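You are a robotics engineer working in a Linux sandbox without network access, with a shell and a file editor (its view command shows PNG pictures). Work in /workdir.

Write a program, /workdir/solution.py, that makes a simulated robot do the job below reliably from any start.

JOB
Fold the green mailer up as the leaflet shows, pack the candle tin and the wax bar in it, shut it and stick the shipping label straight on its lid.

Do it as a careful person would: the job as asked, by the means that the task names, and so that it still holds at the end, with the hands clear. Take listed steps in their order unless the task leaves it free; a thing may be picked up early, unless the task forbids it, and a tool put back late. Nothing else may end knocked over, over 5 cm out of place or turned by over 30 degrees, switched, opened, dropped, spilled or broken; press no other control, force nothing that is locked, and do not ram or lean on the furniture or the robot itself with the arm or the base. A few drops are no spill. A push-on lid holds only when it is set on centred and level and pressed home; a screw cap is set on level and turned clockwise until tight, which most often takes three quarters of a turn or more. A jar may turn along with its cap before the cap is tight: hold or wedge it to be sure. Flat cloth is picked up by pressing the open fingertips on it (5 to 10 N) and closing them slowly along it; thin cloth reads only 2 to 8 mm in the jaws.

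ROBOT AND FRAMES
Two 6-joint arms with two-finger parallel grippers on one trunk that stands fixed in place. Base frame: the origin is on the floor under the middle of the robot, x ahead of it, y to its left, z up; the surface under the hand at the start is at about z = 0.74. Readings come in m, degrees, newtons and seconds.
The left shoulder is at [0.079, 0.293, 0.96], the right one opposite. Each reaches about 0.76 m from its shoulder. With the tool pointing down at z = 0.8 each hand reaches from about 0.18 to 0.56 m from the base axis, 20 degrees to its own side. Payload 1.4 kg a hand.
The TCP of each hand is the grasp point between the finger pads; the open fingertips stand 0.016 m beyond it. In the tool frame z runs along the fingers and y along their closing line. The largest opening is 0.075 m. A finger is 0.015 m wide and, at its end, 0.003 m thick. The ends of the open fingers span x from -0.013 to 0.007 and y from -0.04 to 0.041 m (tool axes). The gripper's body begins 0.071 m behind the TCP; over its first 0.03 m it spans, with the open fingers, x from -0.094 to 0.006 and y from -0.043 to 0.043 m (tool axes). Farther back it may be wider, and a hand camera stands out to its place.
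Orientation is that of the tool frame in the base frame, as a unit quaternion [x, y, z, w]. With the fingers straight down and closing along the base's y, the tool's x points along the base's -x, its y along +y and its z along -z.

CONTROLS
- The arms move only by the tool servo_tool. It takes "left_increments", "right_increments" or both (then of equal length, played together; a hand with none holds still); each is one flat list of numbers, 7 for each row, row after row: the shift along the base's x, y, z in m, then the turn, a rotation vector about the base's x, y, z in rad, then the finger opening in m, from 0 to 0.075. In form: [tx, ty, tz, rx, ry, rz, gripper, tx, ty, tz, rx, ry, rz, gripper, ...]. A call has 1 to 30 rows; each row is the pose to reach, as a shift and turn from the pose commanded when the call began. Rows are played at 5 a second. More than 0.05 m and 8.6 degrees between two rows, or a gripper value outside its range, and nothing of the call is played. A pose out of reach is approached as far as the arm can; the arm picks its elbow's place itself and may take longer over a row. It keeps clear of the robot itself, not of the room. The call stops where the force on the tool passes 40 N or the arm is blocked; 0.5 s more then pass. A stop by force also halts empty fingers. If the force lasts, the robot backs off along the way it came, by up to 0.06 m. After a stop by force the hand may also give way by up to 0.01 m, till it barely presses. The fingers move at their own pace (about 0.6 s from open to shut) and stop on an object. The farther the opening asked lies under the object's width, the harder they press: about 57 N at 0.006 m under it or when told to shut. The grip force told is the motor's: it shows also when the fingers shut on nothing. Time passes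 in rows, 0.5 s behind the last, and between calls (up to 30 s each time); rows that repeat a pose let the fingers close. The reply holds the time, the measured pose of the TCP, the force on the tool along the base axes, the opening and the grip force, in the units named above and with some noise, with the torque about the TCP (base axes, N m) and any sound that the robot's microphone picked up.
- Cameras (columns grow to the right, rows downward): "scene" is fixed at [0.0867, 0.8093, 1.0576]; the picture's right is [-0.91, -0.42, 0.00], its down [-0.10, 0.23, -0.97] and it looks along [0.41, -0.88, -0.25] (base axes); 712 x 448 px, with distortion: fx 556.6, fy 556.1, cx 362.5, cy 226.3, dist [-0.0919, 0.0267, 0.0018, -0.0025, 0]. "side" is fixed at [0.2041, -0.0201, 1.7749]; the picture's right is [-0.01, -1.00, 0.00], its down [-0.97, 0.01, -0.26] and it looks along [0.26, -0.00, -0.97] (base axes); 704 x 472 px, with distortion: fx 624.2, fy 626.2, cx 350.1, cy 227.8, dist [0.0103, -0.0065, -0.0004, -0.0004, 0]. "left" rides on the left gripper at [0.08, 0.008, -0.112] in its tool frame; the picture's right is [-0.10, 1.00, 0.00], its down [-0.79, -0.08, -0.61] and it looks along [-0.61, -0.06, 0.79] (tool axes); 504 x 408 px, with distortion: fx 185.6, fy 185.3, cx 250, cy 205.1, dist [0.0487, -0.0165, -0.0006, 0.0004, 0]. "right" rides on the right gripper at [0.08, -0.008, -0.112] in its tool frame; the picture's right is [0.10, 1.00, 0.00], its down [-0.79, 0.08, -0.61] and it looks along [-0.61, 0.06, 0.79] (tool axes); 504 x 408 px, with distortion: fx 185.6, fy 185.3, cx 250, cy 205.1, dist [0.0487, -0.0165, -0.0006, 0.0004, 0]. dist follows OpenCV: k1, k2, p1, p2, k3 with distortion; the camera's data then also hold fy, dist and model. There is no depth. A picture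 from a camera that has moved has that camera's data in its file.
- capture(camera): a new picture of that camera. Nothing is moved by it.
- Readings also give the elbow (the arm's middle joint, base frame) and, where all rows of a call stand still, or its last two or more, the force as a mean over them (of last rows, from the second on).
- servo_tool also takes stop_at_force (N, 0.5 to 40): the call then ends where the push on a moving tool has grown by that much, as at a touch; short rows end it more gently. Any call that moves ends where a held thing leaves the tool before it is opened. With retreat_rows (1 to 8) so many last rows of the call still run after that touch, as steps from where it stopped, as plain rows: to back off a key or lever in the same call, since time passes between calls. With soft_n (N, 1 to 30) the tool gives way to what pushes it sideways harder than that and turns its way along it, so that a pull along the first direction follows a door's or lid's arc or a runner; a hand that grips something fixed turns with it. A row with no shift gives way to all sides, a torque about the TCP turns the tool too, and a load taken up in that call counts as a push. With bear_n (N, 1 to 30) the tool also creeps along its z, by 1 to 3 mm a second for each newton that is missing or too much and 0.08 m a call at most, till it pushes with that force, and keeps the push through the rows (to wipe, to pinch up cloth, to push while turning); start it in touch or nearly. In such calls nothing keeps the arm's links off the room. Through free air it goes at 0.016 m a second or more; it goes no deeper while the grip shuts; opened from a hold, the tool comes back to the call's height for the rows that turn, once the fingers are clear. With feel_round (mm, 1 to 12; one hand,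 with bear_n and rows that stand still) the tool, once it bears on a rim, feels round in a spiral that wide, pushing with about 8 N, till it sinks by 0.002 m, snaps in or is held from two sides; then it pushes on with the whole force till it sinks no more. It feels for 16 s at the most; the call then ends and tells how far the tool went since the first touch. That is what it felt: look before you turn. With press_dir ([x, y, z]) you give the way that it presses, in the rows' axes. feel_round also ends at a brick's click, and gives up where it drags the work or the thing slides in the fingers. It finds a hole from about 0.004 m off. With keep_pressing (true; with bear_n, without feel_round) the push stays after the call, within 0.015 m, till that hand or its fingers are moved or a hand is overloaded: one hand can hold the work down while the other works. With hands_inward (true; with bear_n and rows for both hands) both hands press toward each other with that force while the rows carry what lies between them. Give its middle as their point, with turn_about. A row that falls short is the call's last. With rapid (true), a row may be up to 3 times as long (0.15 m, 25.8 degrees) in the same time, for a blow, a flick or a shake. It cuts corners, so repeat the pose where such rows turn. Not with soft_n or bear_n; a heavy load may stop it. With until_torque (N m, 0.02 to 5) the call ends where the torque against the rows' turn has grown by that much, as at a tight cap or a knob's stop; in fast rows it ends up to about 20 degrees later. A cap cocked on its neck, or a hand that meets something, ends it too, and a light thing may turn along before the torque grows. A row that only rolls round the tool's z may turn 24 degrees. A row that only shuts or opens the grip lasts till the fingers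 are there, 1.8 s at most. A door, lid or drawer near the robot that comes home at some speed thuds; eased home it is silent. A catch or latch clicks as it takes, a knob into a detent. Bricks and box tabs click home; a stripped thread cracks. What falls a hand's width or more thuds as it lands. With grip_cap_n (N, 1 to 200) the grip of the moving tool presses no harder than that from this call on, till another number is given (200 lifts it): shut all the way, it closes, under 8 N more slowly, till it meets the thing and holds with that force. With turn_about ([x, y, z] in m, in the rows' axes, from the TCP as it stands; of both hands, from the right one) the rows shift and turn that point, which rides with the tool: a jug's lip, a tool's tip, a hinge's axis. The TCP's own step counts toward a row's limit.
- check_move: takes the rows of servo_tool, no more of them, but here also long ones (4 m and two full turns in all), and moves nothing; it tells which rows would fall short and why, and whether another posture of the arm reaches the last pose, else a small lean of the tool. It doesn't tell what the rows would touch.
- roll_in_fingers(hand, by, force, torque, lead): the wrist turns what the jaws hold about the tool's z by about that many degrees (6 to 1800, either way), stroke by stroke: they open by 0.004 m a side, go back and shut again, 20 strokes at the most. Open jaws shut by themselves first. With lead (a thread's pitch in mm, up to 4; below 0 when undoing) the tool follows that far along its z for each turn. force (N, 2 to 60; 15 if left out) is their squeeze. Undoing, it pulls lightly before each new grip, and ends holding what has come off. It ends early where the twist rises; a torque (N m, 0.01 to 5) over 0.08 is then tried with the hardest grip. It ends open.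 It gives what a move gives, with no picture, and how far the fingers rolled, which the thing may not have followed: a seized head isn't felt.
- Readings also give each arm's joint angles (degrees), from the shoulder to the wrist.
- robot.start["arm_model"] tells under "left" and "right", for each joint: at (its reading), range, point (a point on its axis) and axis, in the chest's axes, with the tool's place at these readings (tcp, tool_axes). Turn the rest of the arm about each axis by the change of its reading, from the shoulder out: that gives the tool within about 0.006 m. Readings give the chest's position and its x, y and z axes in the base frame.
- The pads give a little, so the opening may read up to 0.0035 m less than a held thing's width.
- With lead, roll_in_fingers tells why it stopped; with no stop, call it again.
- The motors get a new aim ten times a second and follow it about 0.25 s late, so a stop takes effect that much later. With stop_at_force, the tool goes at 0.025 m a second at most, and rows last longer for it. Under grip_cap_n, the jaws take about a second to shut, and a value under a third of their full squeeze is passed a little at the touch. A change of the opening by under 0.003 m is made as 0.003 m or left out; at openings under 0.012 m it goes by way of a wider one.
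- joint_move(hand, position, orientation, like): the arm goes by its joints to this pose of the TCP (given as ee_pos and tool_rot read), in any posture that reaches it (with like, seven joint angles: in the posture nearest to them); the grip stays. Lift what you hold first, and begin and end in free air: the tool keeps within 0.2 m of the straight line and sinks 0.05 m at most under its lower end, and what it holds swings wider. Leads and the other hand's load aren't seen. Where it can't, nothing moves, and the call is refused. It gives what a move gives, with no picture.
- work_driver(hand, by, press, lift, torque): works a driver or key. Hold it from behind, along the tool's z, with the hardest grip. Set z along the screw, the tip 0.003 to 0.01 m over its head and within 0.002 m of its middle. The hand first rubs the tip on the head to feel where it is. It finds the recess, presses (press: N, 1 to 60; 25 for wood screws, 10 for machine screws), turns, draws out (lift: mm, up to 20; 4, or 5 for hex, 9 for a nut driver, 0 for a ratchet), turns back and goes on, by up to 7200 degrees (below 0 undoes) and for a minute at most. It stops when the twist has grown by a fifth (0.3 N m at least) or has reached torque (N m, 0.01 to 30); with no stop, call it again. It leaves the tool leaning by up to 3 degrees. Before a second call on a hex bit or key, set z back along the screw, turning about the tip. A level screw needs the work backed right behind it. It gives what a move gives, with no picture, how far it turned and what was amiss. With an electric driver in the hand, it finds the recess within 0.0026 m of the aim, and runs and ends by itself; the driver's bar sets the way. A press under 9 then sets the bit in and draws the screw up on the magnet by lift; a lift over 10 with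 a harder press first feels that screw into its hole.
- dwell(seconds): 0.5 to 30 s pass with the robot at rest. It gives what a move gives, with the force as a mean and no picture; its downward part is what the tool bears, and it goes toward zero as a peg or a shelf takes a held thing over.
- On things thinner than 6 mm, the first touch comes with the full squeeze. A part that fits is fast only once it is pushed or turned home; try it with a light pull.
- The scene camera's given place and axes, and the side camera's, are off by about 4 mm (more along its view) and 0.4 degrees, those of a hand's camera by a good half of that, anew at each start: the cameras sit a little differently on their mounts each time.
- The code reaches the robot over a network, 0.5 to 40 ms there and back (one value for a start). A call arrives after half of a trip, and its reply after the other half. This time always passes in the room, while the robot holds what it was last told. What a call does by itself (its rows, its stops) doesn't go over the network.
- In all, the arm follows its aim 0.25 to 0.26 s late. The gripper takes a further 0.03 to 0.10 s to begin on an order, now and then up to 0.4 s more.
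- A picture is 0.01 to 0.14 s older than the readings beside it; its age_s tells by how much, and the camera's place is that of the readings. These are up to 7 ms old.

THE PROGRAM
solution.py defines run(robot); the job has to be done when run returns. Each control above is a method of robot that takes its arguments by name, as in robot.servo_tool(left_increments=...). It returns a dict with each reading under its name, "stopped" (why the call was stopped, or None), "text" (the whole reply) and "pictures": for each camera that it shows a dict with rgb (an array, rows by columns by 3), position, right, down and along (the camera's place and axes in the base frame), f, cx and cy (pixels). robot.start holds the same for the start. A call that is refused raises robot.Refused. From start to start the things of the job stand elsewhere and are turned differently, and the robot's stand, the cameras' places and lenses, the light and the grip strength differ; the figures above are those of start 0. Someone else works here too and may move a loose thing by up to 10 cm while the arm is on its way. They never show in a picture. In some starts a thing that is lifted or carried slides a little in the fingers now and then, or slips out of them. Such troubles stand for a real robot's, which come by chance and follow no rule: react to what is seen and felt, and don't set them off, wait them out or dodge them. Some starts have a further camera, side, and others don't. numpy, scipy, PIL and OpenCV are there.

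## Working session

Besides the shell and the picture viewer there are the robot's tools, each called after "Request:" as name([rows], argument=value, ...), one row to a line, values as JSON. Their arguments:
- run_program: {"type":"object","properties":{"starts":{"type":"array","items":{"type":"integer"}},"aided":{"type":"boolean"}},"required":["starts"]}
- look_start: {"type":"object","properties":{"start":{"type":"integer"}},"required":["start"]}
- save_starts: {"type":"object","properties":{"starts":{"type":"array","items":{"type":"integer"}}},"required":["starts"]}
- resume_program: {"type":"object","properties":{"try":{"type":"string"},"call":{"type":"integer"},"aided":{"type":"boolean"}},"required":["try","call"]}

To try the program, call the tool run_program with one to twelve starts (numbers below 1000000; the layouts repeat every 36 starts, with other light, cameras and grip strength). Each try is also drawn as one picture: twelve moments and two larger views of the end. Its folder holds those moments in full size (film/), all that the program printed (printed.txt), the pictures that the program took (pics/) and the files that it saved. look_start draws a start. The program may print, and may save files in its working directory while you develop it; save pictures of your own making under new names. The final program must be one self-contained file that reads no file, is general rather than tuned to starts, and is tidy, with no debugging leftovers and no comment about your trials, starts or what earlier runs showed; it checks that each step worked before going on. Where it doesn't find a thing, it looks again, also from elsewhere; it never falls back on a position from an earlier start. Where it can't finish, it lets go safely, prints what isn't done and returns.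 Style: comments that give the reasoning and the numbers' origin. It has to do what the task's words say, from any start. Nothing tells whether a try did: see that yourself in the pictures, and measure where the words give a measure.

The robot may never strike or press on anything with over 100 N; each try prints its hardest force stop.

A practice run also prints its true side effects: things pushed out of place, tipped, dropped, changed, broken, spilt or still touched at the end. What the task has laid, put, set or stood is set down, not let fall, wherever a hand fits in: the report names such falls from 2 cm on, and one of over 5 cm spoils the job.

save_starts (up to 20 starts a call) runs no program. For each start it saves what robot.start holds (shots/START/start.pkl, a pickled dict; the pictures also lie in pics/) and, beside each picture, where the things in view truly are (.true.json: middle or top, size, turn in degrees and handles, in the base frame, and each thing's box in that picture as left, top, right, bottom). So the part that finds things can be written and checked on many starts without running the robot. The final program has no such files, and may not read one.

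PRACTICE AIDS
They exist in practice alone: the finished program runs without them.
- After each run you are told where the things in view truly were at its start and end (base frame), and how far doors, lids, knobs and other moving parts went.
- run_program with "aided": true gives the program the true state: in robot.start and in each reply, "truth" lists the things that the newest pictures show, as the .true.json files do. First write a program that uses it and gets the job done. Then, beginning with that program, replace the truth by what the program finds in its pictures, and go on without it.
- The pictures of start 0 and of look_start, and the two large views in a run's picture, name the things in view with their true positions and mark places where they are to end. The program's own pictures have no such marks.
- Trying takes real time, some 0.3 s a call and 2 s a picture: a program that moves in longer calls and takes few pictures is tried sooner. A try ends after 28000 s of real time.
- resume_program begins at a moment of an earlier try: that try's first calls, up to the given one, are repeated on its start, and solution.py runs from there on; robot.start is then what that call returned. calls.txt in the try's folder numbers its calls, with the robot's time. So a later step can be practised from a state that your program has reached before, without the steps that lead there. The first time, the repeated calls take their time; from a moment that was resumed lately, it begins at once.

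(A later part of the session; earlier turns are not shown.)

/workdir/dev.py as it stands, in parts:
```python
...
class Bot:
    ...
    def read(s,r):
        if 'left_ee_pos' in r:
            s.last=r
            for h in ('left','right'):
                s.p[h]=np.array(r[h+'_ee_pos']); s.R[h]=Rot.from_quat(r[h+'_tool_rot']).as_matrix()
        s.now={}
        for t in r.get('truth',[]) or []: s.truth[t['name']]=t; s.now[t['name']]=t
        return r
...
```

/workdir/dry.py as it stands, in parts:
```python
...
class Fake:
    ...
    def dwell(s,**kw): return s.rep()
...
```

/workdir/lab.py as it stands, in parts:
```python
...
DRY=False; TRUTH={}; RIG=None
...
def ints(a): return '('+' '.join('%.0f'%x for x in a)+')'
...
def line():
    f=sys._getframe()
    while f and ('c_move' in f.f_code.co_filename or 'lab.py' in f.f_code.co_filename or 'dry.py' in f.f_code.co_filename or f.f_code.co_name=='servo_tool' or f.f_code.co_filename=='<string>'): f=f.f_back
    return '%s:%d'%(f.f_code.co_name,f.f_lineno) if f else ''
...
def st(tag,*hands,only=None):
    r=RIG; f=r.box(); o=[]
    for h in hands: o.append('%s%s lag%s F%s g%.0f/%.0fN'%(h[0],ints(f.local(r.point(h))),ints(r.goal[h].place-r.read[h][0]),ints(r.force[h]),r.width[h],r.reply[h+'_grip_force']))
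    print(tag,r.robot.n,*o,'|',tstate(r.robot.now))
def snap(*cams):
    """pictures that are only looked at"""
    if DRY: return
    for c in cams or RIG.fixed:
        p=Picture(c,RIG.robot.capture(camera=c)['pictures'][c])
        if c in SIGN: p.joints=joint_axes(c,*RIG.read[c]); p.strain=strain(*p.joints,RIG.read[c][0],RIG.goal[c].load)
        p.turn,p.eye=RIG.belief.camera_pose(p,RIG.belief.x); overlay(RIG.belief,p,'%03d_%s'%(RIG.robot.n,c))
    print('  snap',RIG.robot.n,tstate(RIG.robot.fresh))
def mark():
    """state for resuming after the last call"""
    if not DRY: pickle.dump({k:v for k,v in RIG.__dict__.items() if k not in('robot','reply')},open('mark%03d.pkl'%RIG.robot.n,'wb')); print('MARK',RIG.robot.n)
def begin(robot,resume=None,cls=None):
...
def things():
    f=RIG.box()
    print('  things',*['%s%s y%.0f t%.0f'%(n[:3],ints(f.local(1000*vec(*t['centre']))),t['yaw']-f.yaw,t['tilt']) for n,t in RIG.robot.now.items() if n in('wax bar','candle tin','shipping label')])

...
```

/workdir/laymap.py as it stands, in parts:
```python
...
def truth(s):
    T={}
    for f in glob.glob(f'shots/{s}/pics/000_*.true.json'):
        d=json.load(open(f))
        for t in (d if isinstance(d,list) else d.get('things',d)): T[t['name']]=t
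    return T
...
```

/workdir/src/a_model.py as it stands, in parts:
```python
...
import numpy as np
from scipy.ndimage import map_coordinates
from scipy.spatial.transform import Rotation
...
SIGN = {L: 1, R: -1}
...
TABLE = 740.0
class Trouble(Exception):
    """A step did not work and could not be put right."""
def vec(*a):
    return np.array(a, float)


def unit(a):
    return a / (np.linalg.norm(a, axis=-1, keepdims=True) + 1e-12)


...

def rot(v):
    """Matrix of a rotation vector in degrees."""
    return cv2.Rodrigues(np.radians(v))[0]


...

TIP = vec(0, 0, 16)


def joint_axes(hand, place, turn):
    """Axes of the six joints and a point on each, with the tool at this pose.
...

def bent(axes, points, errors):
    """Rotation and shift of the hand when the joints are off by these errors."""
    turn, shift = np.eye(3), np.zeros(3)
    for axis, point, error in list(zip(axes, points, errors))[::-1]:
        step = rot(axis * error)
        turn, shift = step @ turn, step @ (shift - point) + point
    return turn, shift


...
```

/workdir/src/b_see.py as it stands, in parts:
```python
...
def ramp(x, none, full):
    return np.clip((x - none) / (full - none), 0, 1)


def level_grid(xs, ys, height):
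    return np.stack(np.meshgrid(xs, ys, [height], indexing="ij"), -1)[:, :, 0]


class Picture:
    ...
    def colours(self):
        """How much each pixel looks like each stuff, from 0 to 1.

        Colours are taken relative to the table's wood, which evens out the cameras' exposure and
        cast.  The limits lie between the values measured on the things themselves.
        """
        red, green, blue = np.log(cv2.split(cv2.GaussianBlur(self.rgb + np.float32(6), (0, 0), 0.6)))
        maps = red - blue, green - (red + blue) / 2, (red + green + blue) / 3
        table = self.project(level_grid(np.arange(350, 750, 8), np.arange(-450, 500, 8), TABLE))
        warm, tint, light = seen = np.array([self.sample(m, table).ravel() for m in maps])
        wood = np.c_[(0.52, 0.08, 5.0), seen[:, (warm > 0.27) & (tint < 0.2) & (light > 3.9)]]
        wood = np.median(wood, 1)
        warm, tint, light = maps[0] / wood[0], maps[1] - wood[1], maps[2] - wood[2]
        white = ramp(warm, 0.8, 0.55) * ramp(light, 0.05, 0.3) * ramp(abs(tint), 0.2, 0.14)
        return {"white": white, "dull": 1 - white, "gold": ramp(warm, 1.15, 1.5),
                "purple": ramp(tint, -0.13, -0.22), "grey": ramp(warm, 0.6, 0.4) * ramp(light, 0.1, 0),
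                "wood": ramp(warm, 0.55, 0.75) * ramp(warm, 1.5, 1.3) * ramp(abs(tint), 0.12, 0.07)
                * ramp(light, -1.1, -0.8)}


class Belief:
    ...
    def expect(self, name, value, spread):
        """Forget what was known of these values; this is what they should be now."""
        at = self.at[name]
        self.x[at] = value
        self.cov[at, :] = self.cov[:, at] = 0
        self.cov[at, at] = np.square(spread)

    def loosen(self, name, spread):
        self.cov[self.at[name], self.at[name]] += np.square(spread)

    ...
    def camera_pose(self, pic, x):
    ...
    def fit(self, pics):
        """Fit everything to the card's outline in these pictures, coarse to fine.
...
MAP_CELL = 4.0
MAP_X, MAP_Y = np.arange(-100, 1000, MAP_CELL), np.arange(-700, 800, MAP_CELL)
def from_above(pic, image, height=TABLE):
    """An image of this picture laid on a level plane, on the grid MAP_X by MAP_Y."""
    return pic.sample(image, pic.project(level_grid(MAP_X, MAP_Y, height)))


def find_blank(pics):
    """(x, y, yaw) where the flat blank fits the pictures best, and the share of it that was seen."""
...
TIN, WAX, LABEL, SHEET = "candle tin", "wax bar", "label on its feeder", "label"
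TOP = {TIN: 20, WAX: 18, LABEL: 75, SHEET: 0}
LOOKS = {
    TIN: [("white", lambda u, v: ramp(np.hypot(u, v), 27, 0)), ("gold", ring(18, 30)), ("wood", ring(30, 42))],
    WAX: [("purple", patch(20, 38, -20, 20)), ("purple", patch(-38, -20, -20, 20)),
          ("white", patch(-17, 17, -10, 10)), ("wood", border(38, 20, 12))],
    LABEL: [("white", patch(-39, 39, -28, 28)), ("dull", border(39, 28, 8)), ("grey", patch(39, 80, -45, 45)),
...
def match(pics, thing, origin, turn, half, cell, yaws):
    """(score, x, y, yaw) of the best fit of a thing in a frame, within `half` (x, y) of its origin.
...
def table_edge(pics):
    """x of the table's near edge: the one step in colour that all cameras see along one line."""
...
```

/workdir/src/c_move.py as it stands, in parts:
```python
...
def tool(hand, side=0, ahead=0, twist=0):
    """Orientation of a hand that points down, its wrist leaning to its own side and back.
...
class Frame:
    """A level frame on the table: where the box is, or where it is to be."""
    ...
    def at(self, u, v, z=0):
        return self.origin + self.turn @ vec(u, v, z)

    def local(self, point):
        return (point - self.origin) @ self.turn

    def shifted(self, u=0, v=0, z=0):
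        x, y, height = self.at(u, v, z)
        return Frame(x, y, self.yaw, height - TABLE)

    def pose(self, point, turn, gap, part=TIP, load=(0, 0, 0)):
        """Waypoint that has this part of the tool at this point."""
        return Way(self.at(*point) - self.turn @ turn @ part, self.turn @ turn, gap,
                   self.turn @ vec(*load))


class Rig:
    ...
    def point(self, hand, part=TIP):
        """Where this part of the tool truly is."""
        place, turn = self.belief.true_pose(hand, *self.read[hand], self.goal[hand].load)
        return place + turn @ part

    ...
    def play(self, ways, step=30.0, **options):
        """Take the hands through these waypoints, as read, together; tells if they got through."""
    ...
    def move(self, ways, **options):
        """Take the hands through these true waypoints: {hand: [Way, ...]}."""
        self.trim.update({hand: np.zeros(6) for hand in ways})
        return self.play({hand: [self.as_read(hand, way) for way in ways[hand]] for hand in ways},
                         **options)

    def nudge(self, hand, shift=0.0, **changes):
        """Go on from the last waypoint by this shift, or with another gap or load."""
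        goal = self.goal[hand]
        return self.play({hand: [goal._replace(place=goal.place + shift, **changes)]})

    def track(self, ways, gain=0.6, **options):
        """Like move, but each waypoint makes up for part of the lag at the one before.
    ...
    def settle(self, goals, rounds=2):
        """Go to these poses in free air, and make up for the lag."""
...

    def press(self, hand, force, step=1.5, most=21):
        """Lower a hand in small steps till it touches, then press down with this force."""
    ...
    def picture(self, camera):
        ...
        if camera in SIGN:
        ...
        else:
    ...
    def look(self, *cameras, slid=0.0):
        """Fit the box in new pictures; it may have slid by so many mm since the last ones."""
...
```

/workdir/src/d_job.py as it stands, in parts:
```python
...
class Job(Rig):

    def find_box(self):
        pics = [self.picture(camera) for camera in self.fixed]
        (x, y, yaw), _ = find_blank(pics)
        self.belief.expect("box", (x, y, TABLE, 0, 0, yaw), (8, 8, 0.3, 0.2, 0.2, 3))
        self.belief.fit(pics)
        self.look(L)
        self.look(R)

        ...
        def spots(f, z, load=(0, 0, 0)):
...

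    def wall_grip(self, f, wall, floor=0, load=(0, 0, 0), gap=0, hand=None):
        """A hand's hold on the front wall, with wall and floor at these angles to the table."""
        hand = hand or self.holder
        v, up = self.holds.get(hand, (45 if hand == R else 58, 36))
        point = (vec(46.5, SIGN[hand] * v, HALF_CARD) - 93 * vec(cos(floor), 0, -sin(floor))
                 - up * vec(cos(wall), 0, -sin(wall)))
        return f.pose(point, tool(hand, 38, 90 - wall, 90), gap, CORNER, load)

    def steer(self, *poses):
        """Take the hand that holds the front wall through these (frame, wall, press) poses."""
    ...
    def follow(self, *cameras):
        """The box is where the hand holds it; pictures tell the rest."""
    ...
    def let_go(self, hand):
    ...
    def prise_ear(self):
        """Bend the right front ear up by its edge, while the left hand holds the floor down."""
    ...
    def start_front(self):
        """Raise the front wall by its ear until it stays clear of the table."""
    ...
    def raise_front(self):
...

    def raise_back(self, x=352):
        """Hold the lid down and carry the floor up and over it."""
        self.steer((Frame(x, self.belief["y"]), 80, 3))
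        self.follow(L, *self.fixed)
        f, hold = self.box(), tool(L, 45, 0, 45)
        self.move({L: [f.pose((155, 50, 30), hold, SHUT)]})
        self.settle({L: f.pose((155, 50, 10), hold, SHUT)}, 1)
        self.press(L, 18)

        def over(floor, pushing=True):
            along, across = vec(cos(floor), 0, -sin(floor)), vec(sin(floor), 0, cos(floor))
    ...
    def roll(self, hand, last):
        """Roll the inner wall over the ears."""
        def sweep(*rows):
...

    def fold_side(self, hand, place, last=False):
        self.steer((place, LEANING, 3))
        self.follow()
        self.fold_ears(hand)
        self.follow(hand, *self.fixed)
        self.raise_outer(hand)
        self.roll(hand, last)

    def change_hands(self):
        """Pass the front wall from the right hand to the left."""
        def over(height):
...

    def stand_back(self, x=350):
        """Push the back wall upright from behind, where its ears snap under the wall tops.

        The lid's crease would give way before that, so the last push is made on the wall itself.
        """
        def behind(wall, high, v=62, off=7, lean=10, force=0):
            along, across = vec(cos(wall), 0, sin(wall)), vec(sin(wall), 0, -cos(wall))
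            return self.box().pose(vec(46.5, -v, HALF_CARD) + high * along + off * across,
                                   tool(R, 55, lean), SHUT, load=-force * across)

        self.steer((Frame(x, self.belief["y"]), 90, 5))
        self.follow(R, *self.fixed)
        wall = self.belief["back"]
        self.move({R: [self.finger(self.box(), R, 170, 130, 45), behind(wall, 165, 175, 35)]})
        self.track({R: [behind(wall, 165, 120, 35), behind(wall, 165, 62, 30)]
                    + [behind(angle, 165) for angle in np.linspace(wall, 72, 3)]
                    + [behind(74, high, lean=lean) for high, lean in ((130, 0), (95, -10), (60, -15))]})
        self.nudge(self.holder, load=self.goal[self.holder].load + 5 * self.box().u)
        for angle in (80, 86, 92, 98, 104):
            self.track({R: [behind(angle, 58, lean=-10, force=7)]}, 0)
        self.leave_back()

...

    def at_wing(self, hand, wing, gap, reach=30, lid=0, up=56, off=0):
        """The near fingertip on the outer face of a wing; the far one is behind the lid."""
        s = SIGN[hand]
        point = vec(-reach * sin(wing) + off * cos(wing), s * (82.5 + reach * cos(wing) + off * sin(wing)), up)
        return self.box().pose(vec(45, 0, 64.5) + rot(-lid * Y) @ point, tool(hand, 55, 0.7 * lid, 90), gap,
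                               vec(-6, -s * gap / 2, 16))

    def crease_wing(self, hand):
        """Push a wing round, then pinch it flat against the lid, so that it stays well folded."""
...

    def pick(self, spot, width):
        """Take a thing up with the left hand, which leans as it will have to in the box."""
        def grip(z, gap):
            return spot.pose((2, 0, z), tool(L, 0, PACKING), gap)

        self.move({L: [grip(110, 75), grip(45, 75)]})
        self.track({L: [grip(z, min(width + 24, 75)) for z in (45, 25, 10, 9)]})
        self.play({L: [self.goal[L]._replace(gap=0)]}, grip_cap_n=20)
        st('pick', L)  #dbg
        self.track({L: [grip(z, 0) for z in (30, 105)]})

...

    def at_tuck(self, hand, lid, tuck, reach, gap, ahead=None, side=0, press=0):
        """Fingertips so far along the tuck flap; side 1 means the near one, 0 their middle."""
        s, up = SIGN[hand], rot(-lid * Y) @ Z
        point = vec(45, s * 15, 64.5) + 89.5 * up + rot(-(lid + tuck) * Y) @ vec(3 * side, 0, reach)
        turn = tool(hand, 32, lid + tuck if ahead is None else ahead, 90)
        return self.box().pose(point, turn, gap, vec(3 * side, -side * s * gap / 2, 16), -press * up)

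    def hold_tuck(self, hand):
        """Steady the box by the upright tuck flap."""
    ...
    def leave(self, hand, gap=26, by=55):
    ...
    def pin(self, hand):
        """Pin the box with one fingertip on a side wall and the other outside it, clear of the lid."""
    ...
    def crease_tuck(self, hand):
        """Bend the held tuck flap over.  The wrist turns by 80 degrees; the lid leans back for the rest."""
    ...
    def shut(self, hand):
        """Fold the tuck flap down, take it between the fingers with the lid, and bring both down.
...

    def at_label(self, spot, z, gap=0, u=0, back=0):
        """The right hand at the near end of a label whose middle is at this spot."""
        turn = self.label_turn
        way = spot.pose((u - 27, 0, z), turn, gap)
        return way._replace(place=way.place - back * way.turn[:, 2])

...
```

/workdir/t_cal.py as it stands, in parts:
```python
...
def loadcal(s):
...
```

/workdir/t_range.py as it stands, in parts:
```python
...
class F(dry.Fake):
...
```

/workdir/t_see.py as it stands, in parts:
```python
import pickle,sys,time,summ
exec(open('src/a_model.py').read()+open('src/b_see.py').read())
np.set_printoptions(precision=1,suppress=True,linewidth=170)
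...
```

```bash
cd /workdir && cp -r src v/src_ctx9 && python3 - <<'E'
import re
a=open('src/a_model.py').read()
a=a.replace('''def rot(v):''','''def wrap(angle):
    return (angle + 180) % 360 - 180


def heading(way):
    return np.degrees(np.arctan2(way[1], way[0]))


def rot(v):''')
a=a.replace('''TIP = vec(0, 0, 16)
''','''TIP, CAMERA = vec(0, 0, 16), vec(100, 0, -122)
RAILS = np.array([(x, y, -70) for x in (-20, -90) for y in (-78, 78)])  # the ends of the jaws' guides
''')
a=a.replace('''def bent(axes''','''def leeway(hand, way):
    """Least room, in degrees or mm, that a pose leaves to the joints' stops and the robot's body."""
    def angle(a, b, axis):
        return np.degrees(np.arctan2(np.cross(a, b) @ axis, a @ b))

    axes, (_, upper, elbow, lower, wrist, _) = joint_axes(hand, way.place, way.turn)
    parts = way.place + np.vstack([RAILS, CAMERA]) @ way.turn.T
    parts = np.vstack([parts, wrist - 35 * (X + Z), lower - 35 * (X + Z)])
    return min(516 - np.linalg.norm(lower - upper),
               88 - abs(angle(lower - elbow, wrist - lower, axes[3]) - 13.8),
               88 - abs(angle(wrist - lower, axes[5], axes[4])),
               118 - abs(angle(-axes[4], way.turn[:, 0], axes[5])),
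               np.maximum(parts[:, 0] - 152, parts[:, 2] - 920).min())


def bent(axes''')
a=a.replace('from scipy.ndimage import map_coordinates','from scipy.ndimage import binary_opening, distance_transform_edt, map_coordinates')
open('src/a_model.py','w').write(a)
b=open('src/b_see.py').read()
b=b.replace('''        return {"white": white, "dull": 1 - white, "gold": ramp(warm, 1.15, 1.5),
                "purple": ramp(tint, -0.13, -0.22), "grey": ramp(warm, 0.6, 0.4) * ramp(light, 0.1, 0),
                "wood": ramp(warm, 0.55, 0.75) * ramp(warm, 1.5, 1.3) * ramp(abs(tint), 0.12, 0.07)
                * ramp(light, -1.1, -0.8)}
''','''        wood = ramp(warm, 0.55, 0.75) * ramp(warm, 1.5, 1.3) * ramp(abs(tint), 0.12, 0.07) * ramp(light, -1.1, -0.8)
        return {"white": white, "dull": 1 - white, "wood": wood, "ground": np.maximum(wood, self.card),
                "gold": ramp(warm, 1.15, 1.5), "purple": ramp(tint, -0.13, -0.22),
                "grey": ramp(warm, 0.6, 0.4) * ramp(light, 0.1, 0)}
''').replace('("wood", ring','("ground", ring').replace('("wood", border','("ground", border')
open('src/b_see.py','w').write(b)
d=open('src/d_job.py').read()
i=d.index('    def find_box'); j=d.index('    def wall_grip'); k=d.index('    def at_wing'); p=d.index('    def pick('); q=d.index('    def at_tuck'); l=d.index('    def at_label')
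head='''

# ------------------------------------------------------------------------------ folding

LEANING = 68  # the front wall, while the sides are rolled: from 76 on its ears prop the wall tops
CORNER = vec(6, 0, 16)  # of the fingertips, on the side away from their broad backs


class Folding(Layout):

'''
open('src/e_fold.py','w').write(head+d[j:k].rstrip()+'\n')
open('src/g_shut.py','w').write('''

# ------------------------------------------------------------------------------ shutting

class Shutting(Packing):

'''+d[k:p]+d[q:l].rstrip()+'\n')
E
rm src/d_job.py
cat > src/d_layout.py <<'E'


# ------------------------------------------------------------------------------ making room

SHUT = 3  # opening at which the fingers act as one without squeezing each other
PACKING = 37  # lean at which the hand, flaring out behind the fingertips, fits between wall and lid
MIDDLE = (35, 0)  # of the smallest circle round the blank; its radius is 235
SHOULDER = vec(60, 300, TABLE)  # under the left one
RADIUS = {TIN: 27, WAX: 43}
WIDTH = {TIN: 54, WAX: 40}
YAWS = {TIN: [0], WAX: range(-90, 90, 12), LABEL: range(-72, 73, 12), SHEET: range(-24, 25, 6)}
LEAST_SCORE = {TIN: 0.05, WAX: 0.12, LABEL: 0.3, SHEET: 0.3}  # clear views score 0.35, 0.7, 0.75, 0.75


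def patches(*rectangles):
    """Points that cover these (u from, u to, v from, v to) rectangles."""
    return np.vstack([level_grid(np.linspace(a, b, 2 + (b - a) // 12), np.linspace(c, d, 2 + (d - c) // 12),
                                 0).reshape(-1, 3) for a, b, c, d in rectangles])


# For each stage: the room that the card and the low parts of the hands take; the x at which the
# arms work best, the least x beyond the table's edge and the greatest in reach; the y in reach.
BODY = (-112, 200, -137, 137)
BLANK = [BODY, (200, 257, -78, 78), (-49, 49, -228, 228)]
DISC = patches((-235, 235, -235, 235))
STAGES = {
    "turn": (DISC[np.linalg.norm(DISC, axis=1) < 237] + vec(*MIDDLE, 0), 420, 70, 480, (-60, 110)),
    "flat": (patches(*BLANK, (-105, 50, -300, 0)), 378, 88, 460, (-60, 110)),
    "back": (patches(*BLANK, (110, 255, 50, 230)), 355, 15, 395, (-60, 110)),
    L: (patches(BODY, (-60, 110, -290, 340)), 390, 55, 405, (-60, 110)),
    R: (patches(BODY, (-60, 110, -340, 0)), 385, 55, 405, (-30, 140)),
    "stand": (patches((-112, 200, -200, 137)), 355, 45, 395, (20, 140)),
    "shut": (patches((-112, 125, -137, 210)), 450, 60, 460, (-20, 70)),
}


def cells(points):
    """Index of the map's cells under these points."""
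    return tuple(np.clip((points[..., k] - axis[0]) / MAP_CELL + 0.5, 0, len(axis) - 1).astype(int)
                 for k, axis in enumerate((MAP_X, MAP_Y)))


def distance_map(points):
    taken = np.zeros((len(MAP_X), len(MAP_Y)), bool)
    taken[cells(points)] = True
    return MAP_CELL * distance_transform_edt(~taken)


class Layout(Rig):
    """Finds everything on the table, and moves the blank to where it can be folded."""

    def look_round(self, x, y):
        """Pictures of the whole table, with the hands high up and this far ahead and apart."""
        self.move({hand: [Frame(x, SIGN[hand] * y).pose((0, 0, 215), tool(hand), 75)] for hand in SIGN})
        return [self.picture(camera) for camera in (*self.fixed, L, R)]

    def fit_blank(self, pics):
        """Fit the flat blank in these pictures, wherever it has got to."""
        (x, y, yaw), seen = find_blank(pics)
        if seen < 0.4:
            return False
        box = self.box()
        if np.linalg.norm(box.origin[:2] - (x, y)) > 15 or abs(wrap(box.yaw - yaw)) > 6:
            self.belief.expect("box", (x, y, TABLE, 0, 0, yaw), (8, 8, 0.3, 0.2, 0.2, 3))
        for group in [[p for p in pics if p.camera in self.fixed]] + [[p] for p in pics if p.camera in SIGN]:
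            self.belief.fit(group)
        for pic in pics:
            pic.turn, pic.eye = self.belief.camera_pose(pic, self.belief.x)
        return True

    def locate(self, thing, pics, near=None, within=130):
        """The frame of a thing, on the whole table or near this frame; None if it is not seen."""
        origin, half = (near.origin, (within, within)) if near else (vec(500, 0, TABLE), (300, 640))
        score, x, y, yaw = match(pics, thing, origin, np.eye(3), half, 3, YAWS[thing])
        saw(thing, score, origin + (x, y, 0), yaw)  #dbg
        if score < LEAST_SCORE[thing]:
            return None
        origin = origin + (x, y, 0)
        yaws = [0] if thing == TIN else yaw + np.arange(-8, 8.1)
        _, x, y, yaw = match(pics, thing, origin, np.eye(3), (6, 6), 1, yaws)
        saw(thing, None, origin + (x, y, 0), yaw)  #dbg
        return Frame(origin[0] + x, origin[1] + y, yaw, origin[2] - TABLE)

    def survey(self):
        """Find the blank, the things and the free table.  What one view hides, another shows."""
        pics = []
        for views, (x, y) in enumerate(((330, 130), (300, 330), (400, 230), (280, 200)), 1):
            new = self.look_round(x, y)
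            pics += new * self.fit_blank(new)
            if views > 1 and pics:
                self.spots = {thing: self.locate(thing, pics) for thing in (TIN, WAX, LABEL)}
                if all(self.spots.values()):
                    return self.map_table(pics)
        raise Trouble("not all of the things can be seen")

    def map_table(self, pics):
        """Distance to what must not be touched.  Table that no camera has seen counts as taken."""
        self.edge = table_edge(pics)
        free = np.max([from_above(pic, pic.colours["wood"]) for pic in pics], 0) > 0.5
        free |= (distance_map(self.box().place(patches(*BLANK))) < 12) | (MAP_X < self.edge + 20)[:, None]
        for thing in (TIN, WAX):
            free |= distance_map(self.spots[thing].origin) < RADIUS[thing] + 15
        taken = binary_opening(~free, np.ones((4, 4)))
        taken |= distance_map(self.spots[LABEL].place(patches((-40, 100, -52, 52)))) < 9
        self.clear = MAP_CELL * (distance_transform_edt(~taken) - distance_transform_edt(taken))

    def plan(self):
        """Choose the place of each stage: in reach, clear of the rest, and near the one before."""
        loose = np.min([distance_map(self.spots[thing].origin) - RADIUS[thing] for thing in (TIN, WAX)], 0)
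        self.places, last = {}, self.box()
        for stage, (room, best_x, past_edge, most_x, (least_y, most_y)) in STAGES.items():
            if stage != "turn" or abs(wrap(last.yaw)) > 50:
                places = level_grid(np.arange(most_x, min(max(350, self.edge + past_edge), most_x) - 1, -5),
                                    np.arange(least_y, most_y + 1, 5), 0).reshape(-1, 3)
                crowding = (25 - self.clear[cells(places[:, None] + room)].min(1)).clip(0)
                pushing = (10 - loose[cells(places[:, None] + room[room[:, 1] < 240])].min(1)).clip(0, 15)
                cost = (2 * abs(places[:, 0] - best_x) + 0.3 * abs(places[:, 1] - last.origin[1])
                        + 0.004 * (places[:, 1] - (least_y + most_y) / 2) ** 2 + 0.3 * crowding ** 2 + 3 * pushing)
                last = self.places[stage] = Frame(*places[cost.argmin(), :2])
        self.map_work()

    def map_work(self):
        """Distance to the ground that the card will sweep.  The hands pass over the small things."""
        swept, last = [], self.box()
        for stage, place in self.places.items():
            room = STAGES[stage][0]
            swept.append(place.place(room[room[:, 1] < 240]))
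            room = patches(*BLANK) if stage in ("turn", "flat", "back", L) else patches(BODY)
            for share in np.linspace(0.2, 1, 5):
                x, y, _ = last.origin + share * (place.origin - last.origin)
                swept.append(Frame(x, y, wrap(last.yaw) * (1 if stage == "turn" else 1 - share)).place(room))
            last = place
        self.work = distance_map(np.vstack(swept))

    def at_thing(self, spot, z, gap, lean=PACKING):
        return spot.pose((0, 0, z), tool(L, 0, lean), gap)

    def grip_for(self, thing):
        """The frame in which the left hand can take a thing up from beside the box, or None."""
        spot, other = self.spots[thing], TIN if thing == WAX else WAX

        def room(frame):
            low = self.at_thing(frame, 9, 75)
            camera = low.place + low.turn @ CAMERA
            jaws = frame.place(patches((-6, 12, -42, 42)))
            return min(leeway(L, low), leeway(L, self.at_thing(frame, 110, 75)),
                       self.places["shut"].local(camera)[1] - 165, self.clear[cells(jaws)].min(),
                       np.linalg.norm(jaws - self.spots[other].origin, axis=1).min() - RADIUS[other],
                       self.clear[cells(camera)] + 25)

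        yaws = (spot.yaw, wrap(spot.yaw + 180)) if thing == WAX else range(-90, 91, 15)
        best = max((Frame(*spot.origin[:2], yaw) for yaw in yaws),
                   key=lambda frame: min(room(frame), 20) - abs(frame.yaw) / 15)
        return best if room(best) > 6 else None

    def parking_for(self, thing):
        """The nearest free place on a free way where a thing can be taken up, however it lies."""
        start, other = self.spots[thing].origin, TIN if thing == WAX else WAX
        card = patches(*BLANK) if abs(self.belief["back"]) < 20 else patches((-50, 50, -137, 137))
        free = np.min([self.clear, distance_map(self.box().place(card)),
                       distance_map(self.spots[other].origin) - RADIUS[other]], 0) - RADIUS[thing]
        places = level_grid(np.arange(max(340, self.edge + 50), 560, 8), np.arange(200, 560, 8), TABLE).reshape(-1, 3)
        ways = start + np.linspace(0.2, 1, 16)[:, None, None] * (places - start)
        short = [10 - free[cells(ways)].min(0), 45 - free[cells(places)],
                 RADIUS[thing] + 25 - self.work[cells(places)], 250 - self.places["shut"].local(places)[:, 1],
                 np.linalg.norm(places - SHOULDER, axis=1) - 450]
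        return places[np.argmin(np.linalg.norm(places - start, axis=1) + 8 * np.clip(short, 0, None).sum(0))]

    def find_below(self, thing, pose):
        """Hover over a thing and find it anew; it may have been moved meanwhile.

        Tells if it is still under the hand.
        """
        self.move({L: [pose(125), pose(70)]})
        was, pics = self.spots[thing], [self.picture(L)]
        spot = self.locate(thing, pics, was, 24) or self.locate(thing, pics + [*map(self.picture, self.fixed)], was)
        if not spot:
            self.move({L: [pose(190)]})
            spot = self.search(thing)
        self.spots[thing] = spot
        return np.linalg.norm(spot.origin - was.origin) < 15

    def search(self, thing):
        for x, y in ((300, 330), (400, 250), (280, 200)):
            spot = self.locate(thing, self.look_round(x, y))
            if spot:
                return spot
        raise Trouble(f"the {thing} cannot be seen")

    def shove(self, thing):
        """Slide a thing to a better place with the fingertips on its top."""
        def on_top(point, z):
            # The hand leans back towards its shoulder as far as the reach asks for.
            frame = Frame(*point[:2], heading(self.spots[thing].origin - SHOULDER))
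            ways = [self.at_thing(frame, z, SHUT, lean) for lean in range(lean_from, 56, 5)]
            return max(ways, key=lambda way: min(leeway(L, way), 10))

        lean_from = int(np.interp(np.linalg.norm(self.spots[thing].origin - SHOULDER), (420, 650), (5, 45)))
        if not self.find_below(thing, lambda z: on_top(self.spots[thing].origin, z)._replace(gap=75)):
            return
        start, goal = self.spots[thing].origin, self.parking_for(thing)
        self.settle({L: on_top(start, TOP[thing] + 10)})
        self.press(L, 6)
        pressing = self.goal[L]._replace(load=-6 * Z + 4 * unit(goal - start))
        self.play({L: [pressing, pressing._replace(place=pressing.place + goal - start)]}, step=10)
        st('shoved', L)  #dbg
        self.spots[thing] = Frame(*self.point(L)[:2], self.spots[thing].yaw)
        self.nudge(L, load=0 * Z)
        self.nudge(L, 50 * Z)
        self.find_below(thing, lambda z: on_top(self.spots[thing].origin, z)._replace(gap=75))

    def clear_the_way(self):
        """Move the tin and the wax if the card would meet them or the hand could not take them."""
        for _ in range(5):
            amiss = [thing for thing in (TIN, WAX) if not self.grip_for(thing)
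                     or self.work[cells(self.spots[thing].origin)] < RADIUS[thing] + 5]
            if amiss:
                self.shove(max(amiss, key=lambda thing: self.spots[thing].origin[1]))

    def stroke(self, shift, turn):
        """Slide and turn the flat blank with a fingertip on each side of its floor."""
        def fingers(z):
            return {hand: Frame(*self.box().origin[:2], -turn / 2).pose((0, SIGN[hand] * 84, z), tool(hand, 28, lean, 30), SHUT)
                    for hand in SIGN}

        was, lean = self.box(), np.interp(self.belief["x"], (400, 520), (0, 15))
        self.move({hand: [fingers(z)[hand] for z in (120, 45)] if self.point(hand)[2] > TABLE + 100
                   else [fingers(45)[hand]] * 2 for hand in SIGN})
        self.belief.loosen("box", vec(2, 2, 0, 0, 0, 1))
        self.fit_blank([self.picture(camera) for camera in (*self.fixed, L, R)])
        if np.linalg.norm(self.box().origin - was.origin) > 20:
            return
        self.settle(fingers(9), 1)
        for hand in SIGN:
            self.press(hand, 8)
        middle, ways = self.box().at(*MIDDLE), {}
        for hand in SIGN:
            start, arm, ways[hand] = self.goal[hand], self.point(hand) - middle, []
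            for share in np.linspace(0, 1, 8):
                swung = rot(share * turn * Z) @ arm
                ways[hand].append(start._replace(place=start.place + share * shift + swung - arm, load=start.load
                                                 + 6 * unit(shift + np.radians(turn) * np.cross(Z, swung))))
        self.play(ways, step=8)
        st('drag', L, R)  #dbg
        self.play({hand: [self.goal[hand]._replace(load=0 * Z)] for hand in SIGN})
        self.play({hand: [self.goal[hand]._replace(place=self.goal[hand].place + 40 * Z)] for hand in SIGN})
        yaw = wrap(self.belief["yaw"] + turn)
        origin = middle + shift - rot(yaw * Z) @ vec(*MIDDLE, 0)
        self.belief.expect("box", (*origin, 0, 0, yaw), (8, 8, 0.3, 0.2, 0.2, 3))
        self.fit_blank([self.picture(camera) for camera in (*self.fixed, L, R)])

    def drag(self, middle, yaw, near):
        """Bring the middle of the blank within `near` mm of a point, and turn it to this yaw."""
        for _ in range(8):
            shift, turn = middle - self.box().at(*MIDDLE), wrap(yaw - self.belief["yaw"])
            if np.linalg.norm(shift) < near and abs(turn) < near / 2.5:
                return
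            self.stroke(shift * vec(1, 1, 0), np.clip(turn, -50, 50))
        raise Trouble("the blank could not be slid into place")

    def lay_out(self):
        self.survey()
        self.plan()
        planned()  #dbg
        self.clear_the_way()
        mark()  #dbg
        if "turn" in self.places:
            middle = self.places["turn"].at(*MIDDLE)
            self.drag(middle, self.belief["yaw"], 25)
            self.drag(middle, 0, 50)
        self.drag(self.places["flat"].at(*MIDDLE), 0, 12)
E
python3 - <<'E'
c=open('/workdir/src/c_move.py').read()
c=c.replace('''    def local(self, point):''','''    def place(self, points):
        return self.origin + points @ self.turn.T

    def local(self, point):''')
open('/workdir/src/c_move.py','w').write(c)
E
cat > src/f_pack.py <<'E'


# ------------------------------------------------------------------------------ packing

class Packing(Folding):

    def has(self, thing):
        return abs(self.width[L] - WIDTH[thing]) < 5

    def pick(self, thing):
        """Take a thing up with the left hand, which leans as it will have to in the box."""
        first = self.grip_for(thing)
        if not first:
            self.shove(thing)
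            return False
        if not self.find_below(thing, lambda z: self.at_thing(first, z, 75)):
            return False
        spot = self.spots[thing]
        grip = Frame(*spot.origin[:2], first.yaw + (thing == WAX) * wrap(2 * (spot.yaw - first.yaw)) / 2)
        self.track({L: [self.at_thing(grip, z, min(WIDTH[thing] + 24, 75)) for z in (45, 40, 25, 10, 9)]})
        self.play({L: [self.goal[L]._replace(gap=0)]}, grip_cap_n=20)
        st('pick', L)  #dbg
        if self.has(thing):
            self.holds[L] = thing
            self.track({L: [self.at_thing(grip, z, 0) for z in (30, 105)]})
        if not self.has(thing):
            self.holds.pop(L, None)
            self.nudge(L, gap=75)
            self.move({L: [self.at_thing(grip, 110, 75)]})
        return self.has(thing)

    def put_in(self, thing, v):
        """Set the held thing on the floor of the box; the lid's face guides it down."""
        def grip(u, z, gap=0):
            return self.at_thing(self.box().shifted(u, v), z, gap)

        self.move({L: [self.at_thing(self.box().shifted(-50, 200), 125, 0), grip(-15, 115)]})
        self.look(L, *self.fixed, slid=3)
        self.track({L: [grip(4, z) for z in (95, 90, 70, 45, 22)]})
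        self.press(L, 1)
        st('down', L)  #dbg
        del self.holds[L]
        gap = WIDTH[thing] + 7
        self.nudge(L, gap=gap)
        self.track({L: [grip(2, 35, gap), grip(-5, 70, gap), grip(-15, 115, gap)]})
        self.look(L, *self.fixed, slid=5)
        self.spots[thing] = self.box().shifted(4, v, 3)

    def pack(self):
        for thing, v in ((TIN, -28), (WAX, 35)):
            self.move({L: [self.box().pose((-60, 200, 130), tool(L, 0, 25), 60)]})
            for _ in range(5):
                if self.pick(thing):
                    break
            else:
                raise Trouble(f"the {thing} could not be taken up")
            self.put_in(thing, v)
            mark()  #dbg
E
cat >> src/g_shut.py <<'E'

    def close(self):
        f = self.box()
        self.move({L: [f.pose((-30, 33, 180), tool(L, 0, 30), 40), f.pose((-30, 100, 240), tool(L, 30, 15, 60), 40)]})
        self.move({R: [f.pose((0, -170, 200), tool(R, 30, 0, 60), 20)]})
        self.hold_tuck(L)
        self.crease_wing(R)
        self.leave(L)
        self.move({L: [f.pose((40, 170, 220), tool(L, 40, 10, 90), 20)]})
        self.move({R: [f.pose((40, -150, 235), tool(R, 35, 15, 90), 40)]})
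        self.hold_tuck(R)
        self.crease_wing(L)
        mark()  #dbg
        self.pin(L)
        self.crease_tuck(R)
        self.shut(R)
        self.robot.dwell(seconds=10)
        self.leave(R, 62)
        self.leave(L, 12)
        for name, angle in (("lid", 91), ("tuck", 90), ("left wing", 92), ("right wing", 92)):
            self.belief.expect(name, angle, 2)
E
cat > src/h_label.py <<'E'


# ------------------------------------------------------------------------------ labelling

NEAR_END = vec(-27, 0, 0)  # the fingertips on the label: 12 mm into the 24 that overhang the feeder
ON_LID = (-1, -20)  # the label's middle, as the leaflet has it
LID = 67


class Job(Shutting):

    def at_label(self, spot, z, gap=0, u=0, ahead=None):
        """The right hand at the near end of a label whose middle is at this spot."""
        side, twist, steepest = self.label_grip
        return spot.pose(NEAR_END + vec(u, 0, z), rot(side * Z) @ tool(R, 0, ahead or steepest, twist), gap)

    def choose_label_grip(self):
        """The flattest hold on the label that the wrist allows, at the feeder and over the lid.

        The side from which the hand may come is limited by the feeder, which the fingers' broad
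        backs must not face.
        """
        def room(grip):
            self.label_grip = grip
            ways = [self.at_label(self.spots[LABEL], z, u=u) for u, z in ((0, 76), (-35, 76), (10, 130))]
            ways += [self.at_label(self.box().shifted(*ON_LID), z, u=u, ahead=71) for u, z in ((0, 72), (-20, 76))]
            return min(min(leeway(R, way) for way in ways), 6) * 5 + grip[2] - abs(grip[0]) / 10

        self.label_grip = max([(side * twist // 90, twist, ahead) for twist in (90, -90)
                               for side in range(-45, 76, 15) for ahead in range(50, 71, 4)], key=room)

    def take_label(self):
        """Pinch the end of the label that overhangs the feeder, and peel it off."""
        self.choose_label_grip()
        spot = self.spots[LABEL]
        self.move({R: [Frame(*spot.at(-70, 0)[:2]).pose((0, 0, 170), tool(R, 0, 10), 60)]})
        spot = self.spots[LABEL] = self.locate(LABEL, [self.picture(R)], spot) or self.search(LABEL)
        self.choose_label_grip()
        self.move({R: [self.at_label(spot, 135, 32, -40), self.at_label(spot, 105, 32, -40)]})
        self.move({R: [self.at_label(spot, 76, 32, -35)]})
        self.track({R: [self.at_label(spot, 76, 32, u) for u in (-30, -22, -12, -4, 0, 0)]})
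        st('at', R)  #dbg
        snap(R)  #dbg
        self.track({R: [self.at_label(spot, 78)]}, grip_cap_n=20)
        st('grip', R)  #dbg
        self.track({R: [self.at_label(spot, z, 0, u) for u, z in ((1, 86), (4, 96), (8, 106), (10, 118), (0, 150))]})

    def label_in_hand(self):
        """(u, v, yaw) by which the held label is off the pose that the fingers should give it."""
        side, twist, _ = self.label_grip
        tip = self.point(R)
        turn = np.array([self.point(R, TIP + axis) - tip for axis in (X, Y, Z)]).T
        turn = turn @ (rot(side * Z) @ tool(R, 0, 90, twist)).T
        score, *off = match([self.picture(L)], SHEET, tip - turn @ NEAR_END, turn, (14, 22), 1, np.arange(-25, 25.1))
        print('sheet', round(score, 2), off)  #dbg
        return off if score > LEAST_SCORE[SHEET] else None

    def stick_label(self):
        """Lay the label on the lid, hold it there with the left hand, let go, and press it all over."""
        def dab(u, v):
            self.settle({L: self.box().pose((u, v, LID + 8), tool(L, 20, 5), SHUT)}, 1)
            self.press(L, 8)

        def held(z, gap=0, back=0):
            way = self.at_label(spot, z, gap, ahead=71 - back / 3)
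            return way._replace(place=way.place - back * way.turn[:, 2] * vec(1, 1, 0))

        self.move({L: [self.box().pose((60, 60, 110), tool(L, 30, 10), 60)]})
        self.look(L, *self.fixed, slid=3)
        spot = self.box().shifted(*ON_LID)
        self.move({R: [held(150)]})
        self.track({R: [held(z) for z in (115, 108, 108)]})
        mark()  #dbg
        snap(L)  #dbg
        u, v, yaw = self.label_in_hand()
        spot = Frame(*spot.origin[:2], spot.yaw - yaw).shifted(-u, -v)
        self.track({R: [held(z) for z in (108, 108, 104, 100, 96, 90, 85, 80, 76, 73, 72)]})
        st('laid', R)  #dbg
        self.move({L: [self.box().pose((15, -15, 90), tool(L, 20, 5), SHUT)]})
        dab(15, -15)
        self.track({R: [held(72, 8), held(77, 16)] + [held(75, 16, back) for back in (6, 12, 20, 35)]})
        self.move({R: [held(110, 30, 70)]})
        for u, v in ((-10, -20), (-30, -20), (32, -20)):
            self.nudge(L, 8 * Z, load=0 * Z)
            dab(u, v)
        self.leave(L, SHUT)
        snap(L)  #dbg

    def fold(self):
        self.prise_ear()
        self.start_front()
        self.raise_front()
        self.raise_back()
        self.fold_side(L)
        self.change_hands()
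        self.fold_side(R)
        self.stand_back()
        self.move({R: [Frame(330, self.belief["y"] - 250).pose((0, 0, 170), tool(R, 20), SHUT)]})
        self.steer((self.places["shut"], 91, 3))
        self.follow()
        self.let_go(L)
        mark()  #dbg

    def label(self):
        self.move({R: [self.box().pose((-40, -140, 170), tool(R, 15, 5, 30), 60)]})
        self.take_label()
        self.stick_label()
E
python3 - <<'E'
e=open('/workdir/src/e_fold.py').read()
e=e.replace('def raise_back(self, x=352):','def raise_back(self):').replace('self.steer((Frame(x, self.belief["y"]), 80, 3))','self.steer((self.places["back"], 80, 3))')
e=e.replace('def fold_side(self, hand, place, last=False):\n        self.steer((place, LEANING, 3))','def fold_side(self, hand):\n        self.steer((self.places[hand], LEANING, 3))').replace('self.roll(hand, last)','self.roll(hand, hand == R)')
e=e.replace('def stand_back(self, x=350):','def stand_back(self):').replace('self.steer((Frame(x, self.belief["y"]), 90, 5))','self.steer((self.places["stand"], 90, 5))')
open('/workdir/src/e_fold.py','w').write(e)
l=open('/workdir/lab.py').read()
l=l.replace("if not DRY: pickle.dump({k:v for k,v in RIG.__dict__.items() if k not in('robot','reply')},open('mark%03d.pkl'%RIG.robot.n,'wb')); print('MARK',RIG.robot.n)",
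"if not DRY: pickle.dump({k:v for k,v in RIG.__dict__.items() if k not in('robot','reply')},open('mark%03d.pkl'%RIG.robot.n,'wb')); print('MARK',RIG.robot.n,line())")
l+='''
def saw(thing,score,p,yaw):
    if score is not None: saw.score=score
    if score is None or score<LEAST_SCORE[thing]:
        t=TRUTH.get('shipping label' if thing==LABEL else thing)
        print('  saw',RIG.robot.n,thing[:3],'%.2f'%saw.score,ints([*p[:2],yaw]),'err'+ints([*(p[:2]-1000*vec(*t['centre'][:2])),0 if thing==TIN else wrap(2*(yaw-t['yaw']-90*(thing==LABEL)))/2]) if t else '')
def planned():
    r=RIG; print('plan edge %.0f'%r.edge,*['%s%s%.0f'%(k[:2],ints(f.origin[:2]),r.clear[cells(f.place(STAGES[k][0]))].min()) for k,f in r.places.items()])
    if not DRY:
        im=np.stack([np.clip(r.clear*6,0,255),np.clip(r.clear*6,0,255)*(r.work>6),np.clip(r.clear*6,0,255)],-1).astype(np.uint8)
        for t in(TIN,WAX): i,j=cells(r.spots[t].origin); cv2.circle(im,(int(j),int(i)),RADIUS[t]//4,(0,0,255),1)
        os.makedirs('ov',exist_ok=True); cv2.imwrite('ov/map.jpg',im[::-1,::-1])
'''
open('/workdir/lab.py','w').write(l)
E
cat > t_plan.py <<'E'
"""plans on the start pictures, and dry-runs the whole job with perfect perception"""
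import sys,io,os,lab,dry
from t_cal import *
from laymap import truth
from t_range import F
from mont import mont
lab.DRY=True
def one(s):
    os.chdir('/workdir'); P,box=loadcal(s); T=truth(s); f=F(s); f.worst={}; out=sys.stdout; sys.stdout=buf=io.StringIO(); r=begin(f)
    r.belief.expect('box',box,1)
    r.spots={k:Frame(*1000*vec(*T[n]['centre'][:2]),wrap(2*(T[n]['yaw']+o))/2) for k,n,o in((TIN,'candle tin',0),(WAX,'wax bar',0),(LABEL,'shipping label',90))}
    r.map_table(list(P.values())); r.plan(); planned(); o=buf.getvalue().strip()[5:]; was={t:r.spots[t].origin for t in(TIN,WAX)}
    r.fit_blank=lambda p:True; r.locate=lambda t,*a:r.spots[t]; r.picture=lambda c:None; r.has=lambda t:True; r.label_in_hand=lambda:(0,0,0); r.press=lambda *a,**k:True; r.survey=r.plan=lambda:0
    n=[0]; sh=r.shove
    def shove(t): n[0]+=1; sh(t)
    r.shove=shove
    try:
        r.lay_out(); o+=' shoves %d'%n[0]+''.join(' %s%s>%s'%(t[0],ints(was[t][:2]),ints(r.spots[t].origin[:2])) for t in was if np.linalg.norm(was[t]-r.spots[t].origin)>1)
        if FULL: r.fold(); r.pack(); r.close(); r.label(); o+=' %s'%(r.label_grip,)
    except Trouble as e: o+=' TROUBLE %s'%e
    sys.stdout=out
    return '%d %s '%(s,o)+' '.join('%s:%d%s'%(w,*v) for w,v in f.worst.items() if v[0]<0)
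FULL=sys.argv[1]=='f'
if __name__=='__main__':
    for l in Pool(2).map(one,eval(sys.argv[2])): print(l)
E
time python3 t_plan.py p "range(36)" 2>&1 | tail -40
```

```text
0 edge 236 fl(380 -15)56 ba(355 -15)82 le(390 55)24 ri(385 105)24 st(355 105)137 sh(450 40)117 shoves 5 w(488 309)>(453 364) 
1 edge 288 fl(380 -15)116 ba(355 -15)118 le(390 -15)61 ri(385 -30)52 st(355 40)110 sh(450 40)172 shoves 1 c(321 145)>(339 311) 
2 edge 336 fl(425 45)24 ba(355 -5)86 le(395 40)22 ri(395 90)22 st(385 85)122 sh(450 15)120 shoves 1 w(546 280)>(491 351) 
3 edge 200 fl(350 15)-4 ba(355 70)28 le(350 110)-6 ri(350 140)-24 st(355 115)52 sh(450 55)56 shoves 5 w(567 325)>(481 409) 
4 edge 284 fl(375 -20)52 ba(355 -15)80 le(390 40)23 ri(385 90)26 st(355 90)124 sh(450 60)156 shoves 2 c(568 266)>(489 334) w(467 167)>(362 350) 
5 edge 248 fl(375 110)12 ba(355 110)12 le(350 80)-16 ri(350 95)-16 st(370 140)-18 sh(350 70)-8 shoves 1 w(517 379)>(479 422) 
6 edge 240 fl(380 30)24 ba(355 30)78 le(390 30)32 ri(385 70)24 st(355 35)125 sh(450 35)110 shoves 2 c(416 229)>(409 328) w(512 225)>(521 338) 
7 edge 192 fl(355 95)23 ba(355 60)28 le(390 110)8 ri(390 140)-11 st(355 115)73 sh(450 60)56 shoves 2 c(512 335)>(513 401) w(416 380)>(409 424) 
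8 edge 232 fl(375 25)24 ba(355 25)56 le(390 25)36 ri(385 65)24 st(355 40)100 sh(450 40)86 shoves 5 w(654 278)>(470 345) 
9 edge 348 tu(420 20)26 fl(440 20)72 ba(365 20)93 le(405 20)56 ri(405 20)52 st(395 40)48 sh(450 40)112 shoves 1 w(709 394)>(448 476) 
10 edge 340 fl(430 110)-4 ba(355 60)37 le(395 110)-4 ri(395 140)-22 st(385 115)88 sh(450 60)96 shoves 0 
11 edge 248 fl(380 -15)52 ba(355 -15)76 le(380 -10)72 ri(385 5)44 st(355 20)113 sh(450 20)105 shoves 5 c(528 185)>(507 290) w(439 279)>(429 326) 
12 edge 332 fl(420 60)54 ba(355 60)151 le(390 60)40 ri(390 60)20 st(380 60)109 sh(450 60)173 shoves 1 w(643 379)>(456 463) 
13 edge 332 tu(420 45)25 fl(420 45)60 ba(355 -10)46 le(390 -10)32 ri(390 15)32 st(380 40)27 sh(450 5)54 shoves 1 w(571 271)>(484 350) 
14 edge 236 fl(360 -10)24 ba(350 -10)24 le(390 80)24 ri(385 130)24 st(355 115)72 sh(450 60)52 shoves 2 c(378 300)>(379 376) w(522 187)>(493 377) 
15 edge 244 fl(380 -5)26 ba(355 -5)68 le(390 -5)28 ri(385 40)24 st(355 40)124 sh(450 40)104 shoves 0 
16 edge 340 fl(430 -15)100 ba(355 -15)160 le(395 -15)95 ri(395 5)85 st(385 20)162 sh(450 20)196 shoves 1 w(482 201)>(501 377) 
17 edge 236 fl(380 -15)41 ba(355 -15)80 le(390 -5)27 ri(385 40)26 st(355 40)132 sh(450 40)116 shoves 2 c(363 270)>(362 312) w(452 159)>(484 329) 
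18 edge 340 tu(420 -15)36 fl(430 -15)54 ba(355 -15)112 le(395 -15)37 ri(395 15)29 st(385 40)104 sh(450 40)164 shoves 0 
19 edge 200 fl(350 -30)-16 ba(350 -45)-12 le(375 -5)20 ri(375 45)20 st(355 45)40 sh(450 -10)20 shoves 1 w(308 245)>(346 303) 
20 edge 340 fl(430 70)20 ba(355 60)82 le(395 65)24 ri(395 115)24 st(385 65)112 sh(450 -5)108 shoves 1 c(532 243)>(492 361) 
21 edge 352 fl(440 60)87 ba(370 60)105 le(405 60)64 ri(405 60)60 st(395 60)40 sh(450 60)105 shoves 1 w(569 405)>(474 396) 
22 edge 292 tu(420 -15)48 fl(380 -15)104 ba(355 -15)128 le(390 -15)84 ri(385 -5)54 st(355 20)180 sh(450 20)160 shoves 2 c(447 192)>(443 297) w(591 188)>(494 360) 
23 edge 332 fl(420 60)30 ba(355 60)115 le(390 60)36 ri(390 100)24 st(380 100)160 sh(450 60)176 shoves 5 w(410 361)>(364 372) 
24 edge 244 fl(350 60)8 ba(355 70)28 le(350 110)-23 ri(350 95)-40 st(355 110)28 sh(450 60)40 shoves 0 
25 edge 288 fl(380 -60)80 ba(355 -55)92 le(385 -60)20 ri(385 15)20 st(355 30)115 sh(450 30)128 shoves 2 c(518 258)>(499 305) w(414 225)>(372 319) 
26 edge 196 fl(375 110)20 ba(355 60)45 le(350 110)14 ri(350 140)-6 st(355 100)72 sh(450 25)60 shoves 1 w(411 292)>(446 425) 
27 edge 340 fl(430 60)40 ba(355 10)24 le(395 10)16 ri(395 15)16 st(385 75)24 sh(450 60)72 shoves 0 
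28 edge 288 fl(380 -15)84 ba(355 -15)144 le(390 -15)46 ri(385 15)29 st(355 40)176 sh(450 40)148 shoves 1 w(644 167)>(471 326) 
29 edge 192 fl(365 -40)20 ba(350 -60)12 le(385 80)20 ri(350 70)20 st(355 60)52 sh(450 -5)30 shoves 1 c(387 238)>(369 375) 
30 edge 292 fl(380 60)44 ba(355 60)44 le(355 60)20 ri(355 60)20 st(355 105)24 sh(450 60)44 shoves 0 
31 edge 292 fl(380 -20)40 ba(355 -25)81 le(390 30)26 ri(385 70)20 st(355 60)133 sh(450 -5)129 shoves 2 c(453 238)>(352 325) w(627 271)>(479 347) 
32 edge 352 fl(440 20)24 ba(370 20)28 le(405 20)24 ri(405 25)28 st(395 85)24 sh(450 55)61 shoves 1 w(681 177)>(473 436) 
33 edge 280 fl(380 60)92 ba(355 60)120 le(390 60)28 ri(385 65)23 st(355 65)80 sh(450 60)140 shoves 0 
34 edge 292 fl(380 60)88 ba(355 60)74 le(390 60)20 ri(385 60)24 st(355 60)36 sh(450 60)100 shoves 0 
35 edge 348 fl(440 -15)72 ba(365 -15)168 le(405 -15)52 ri(405 15)48 st(395 40)160 sh(450 40)208 shoves 2 c(451 144)>(451 313) w(645 107)>(487 406) 
real	0m10.777s
user	0m16.749s
sys	0m1.131s
```

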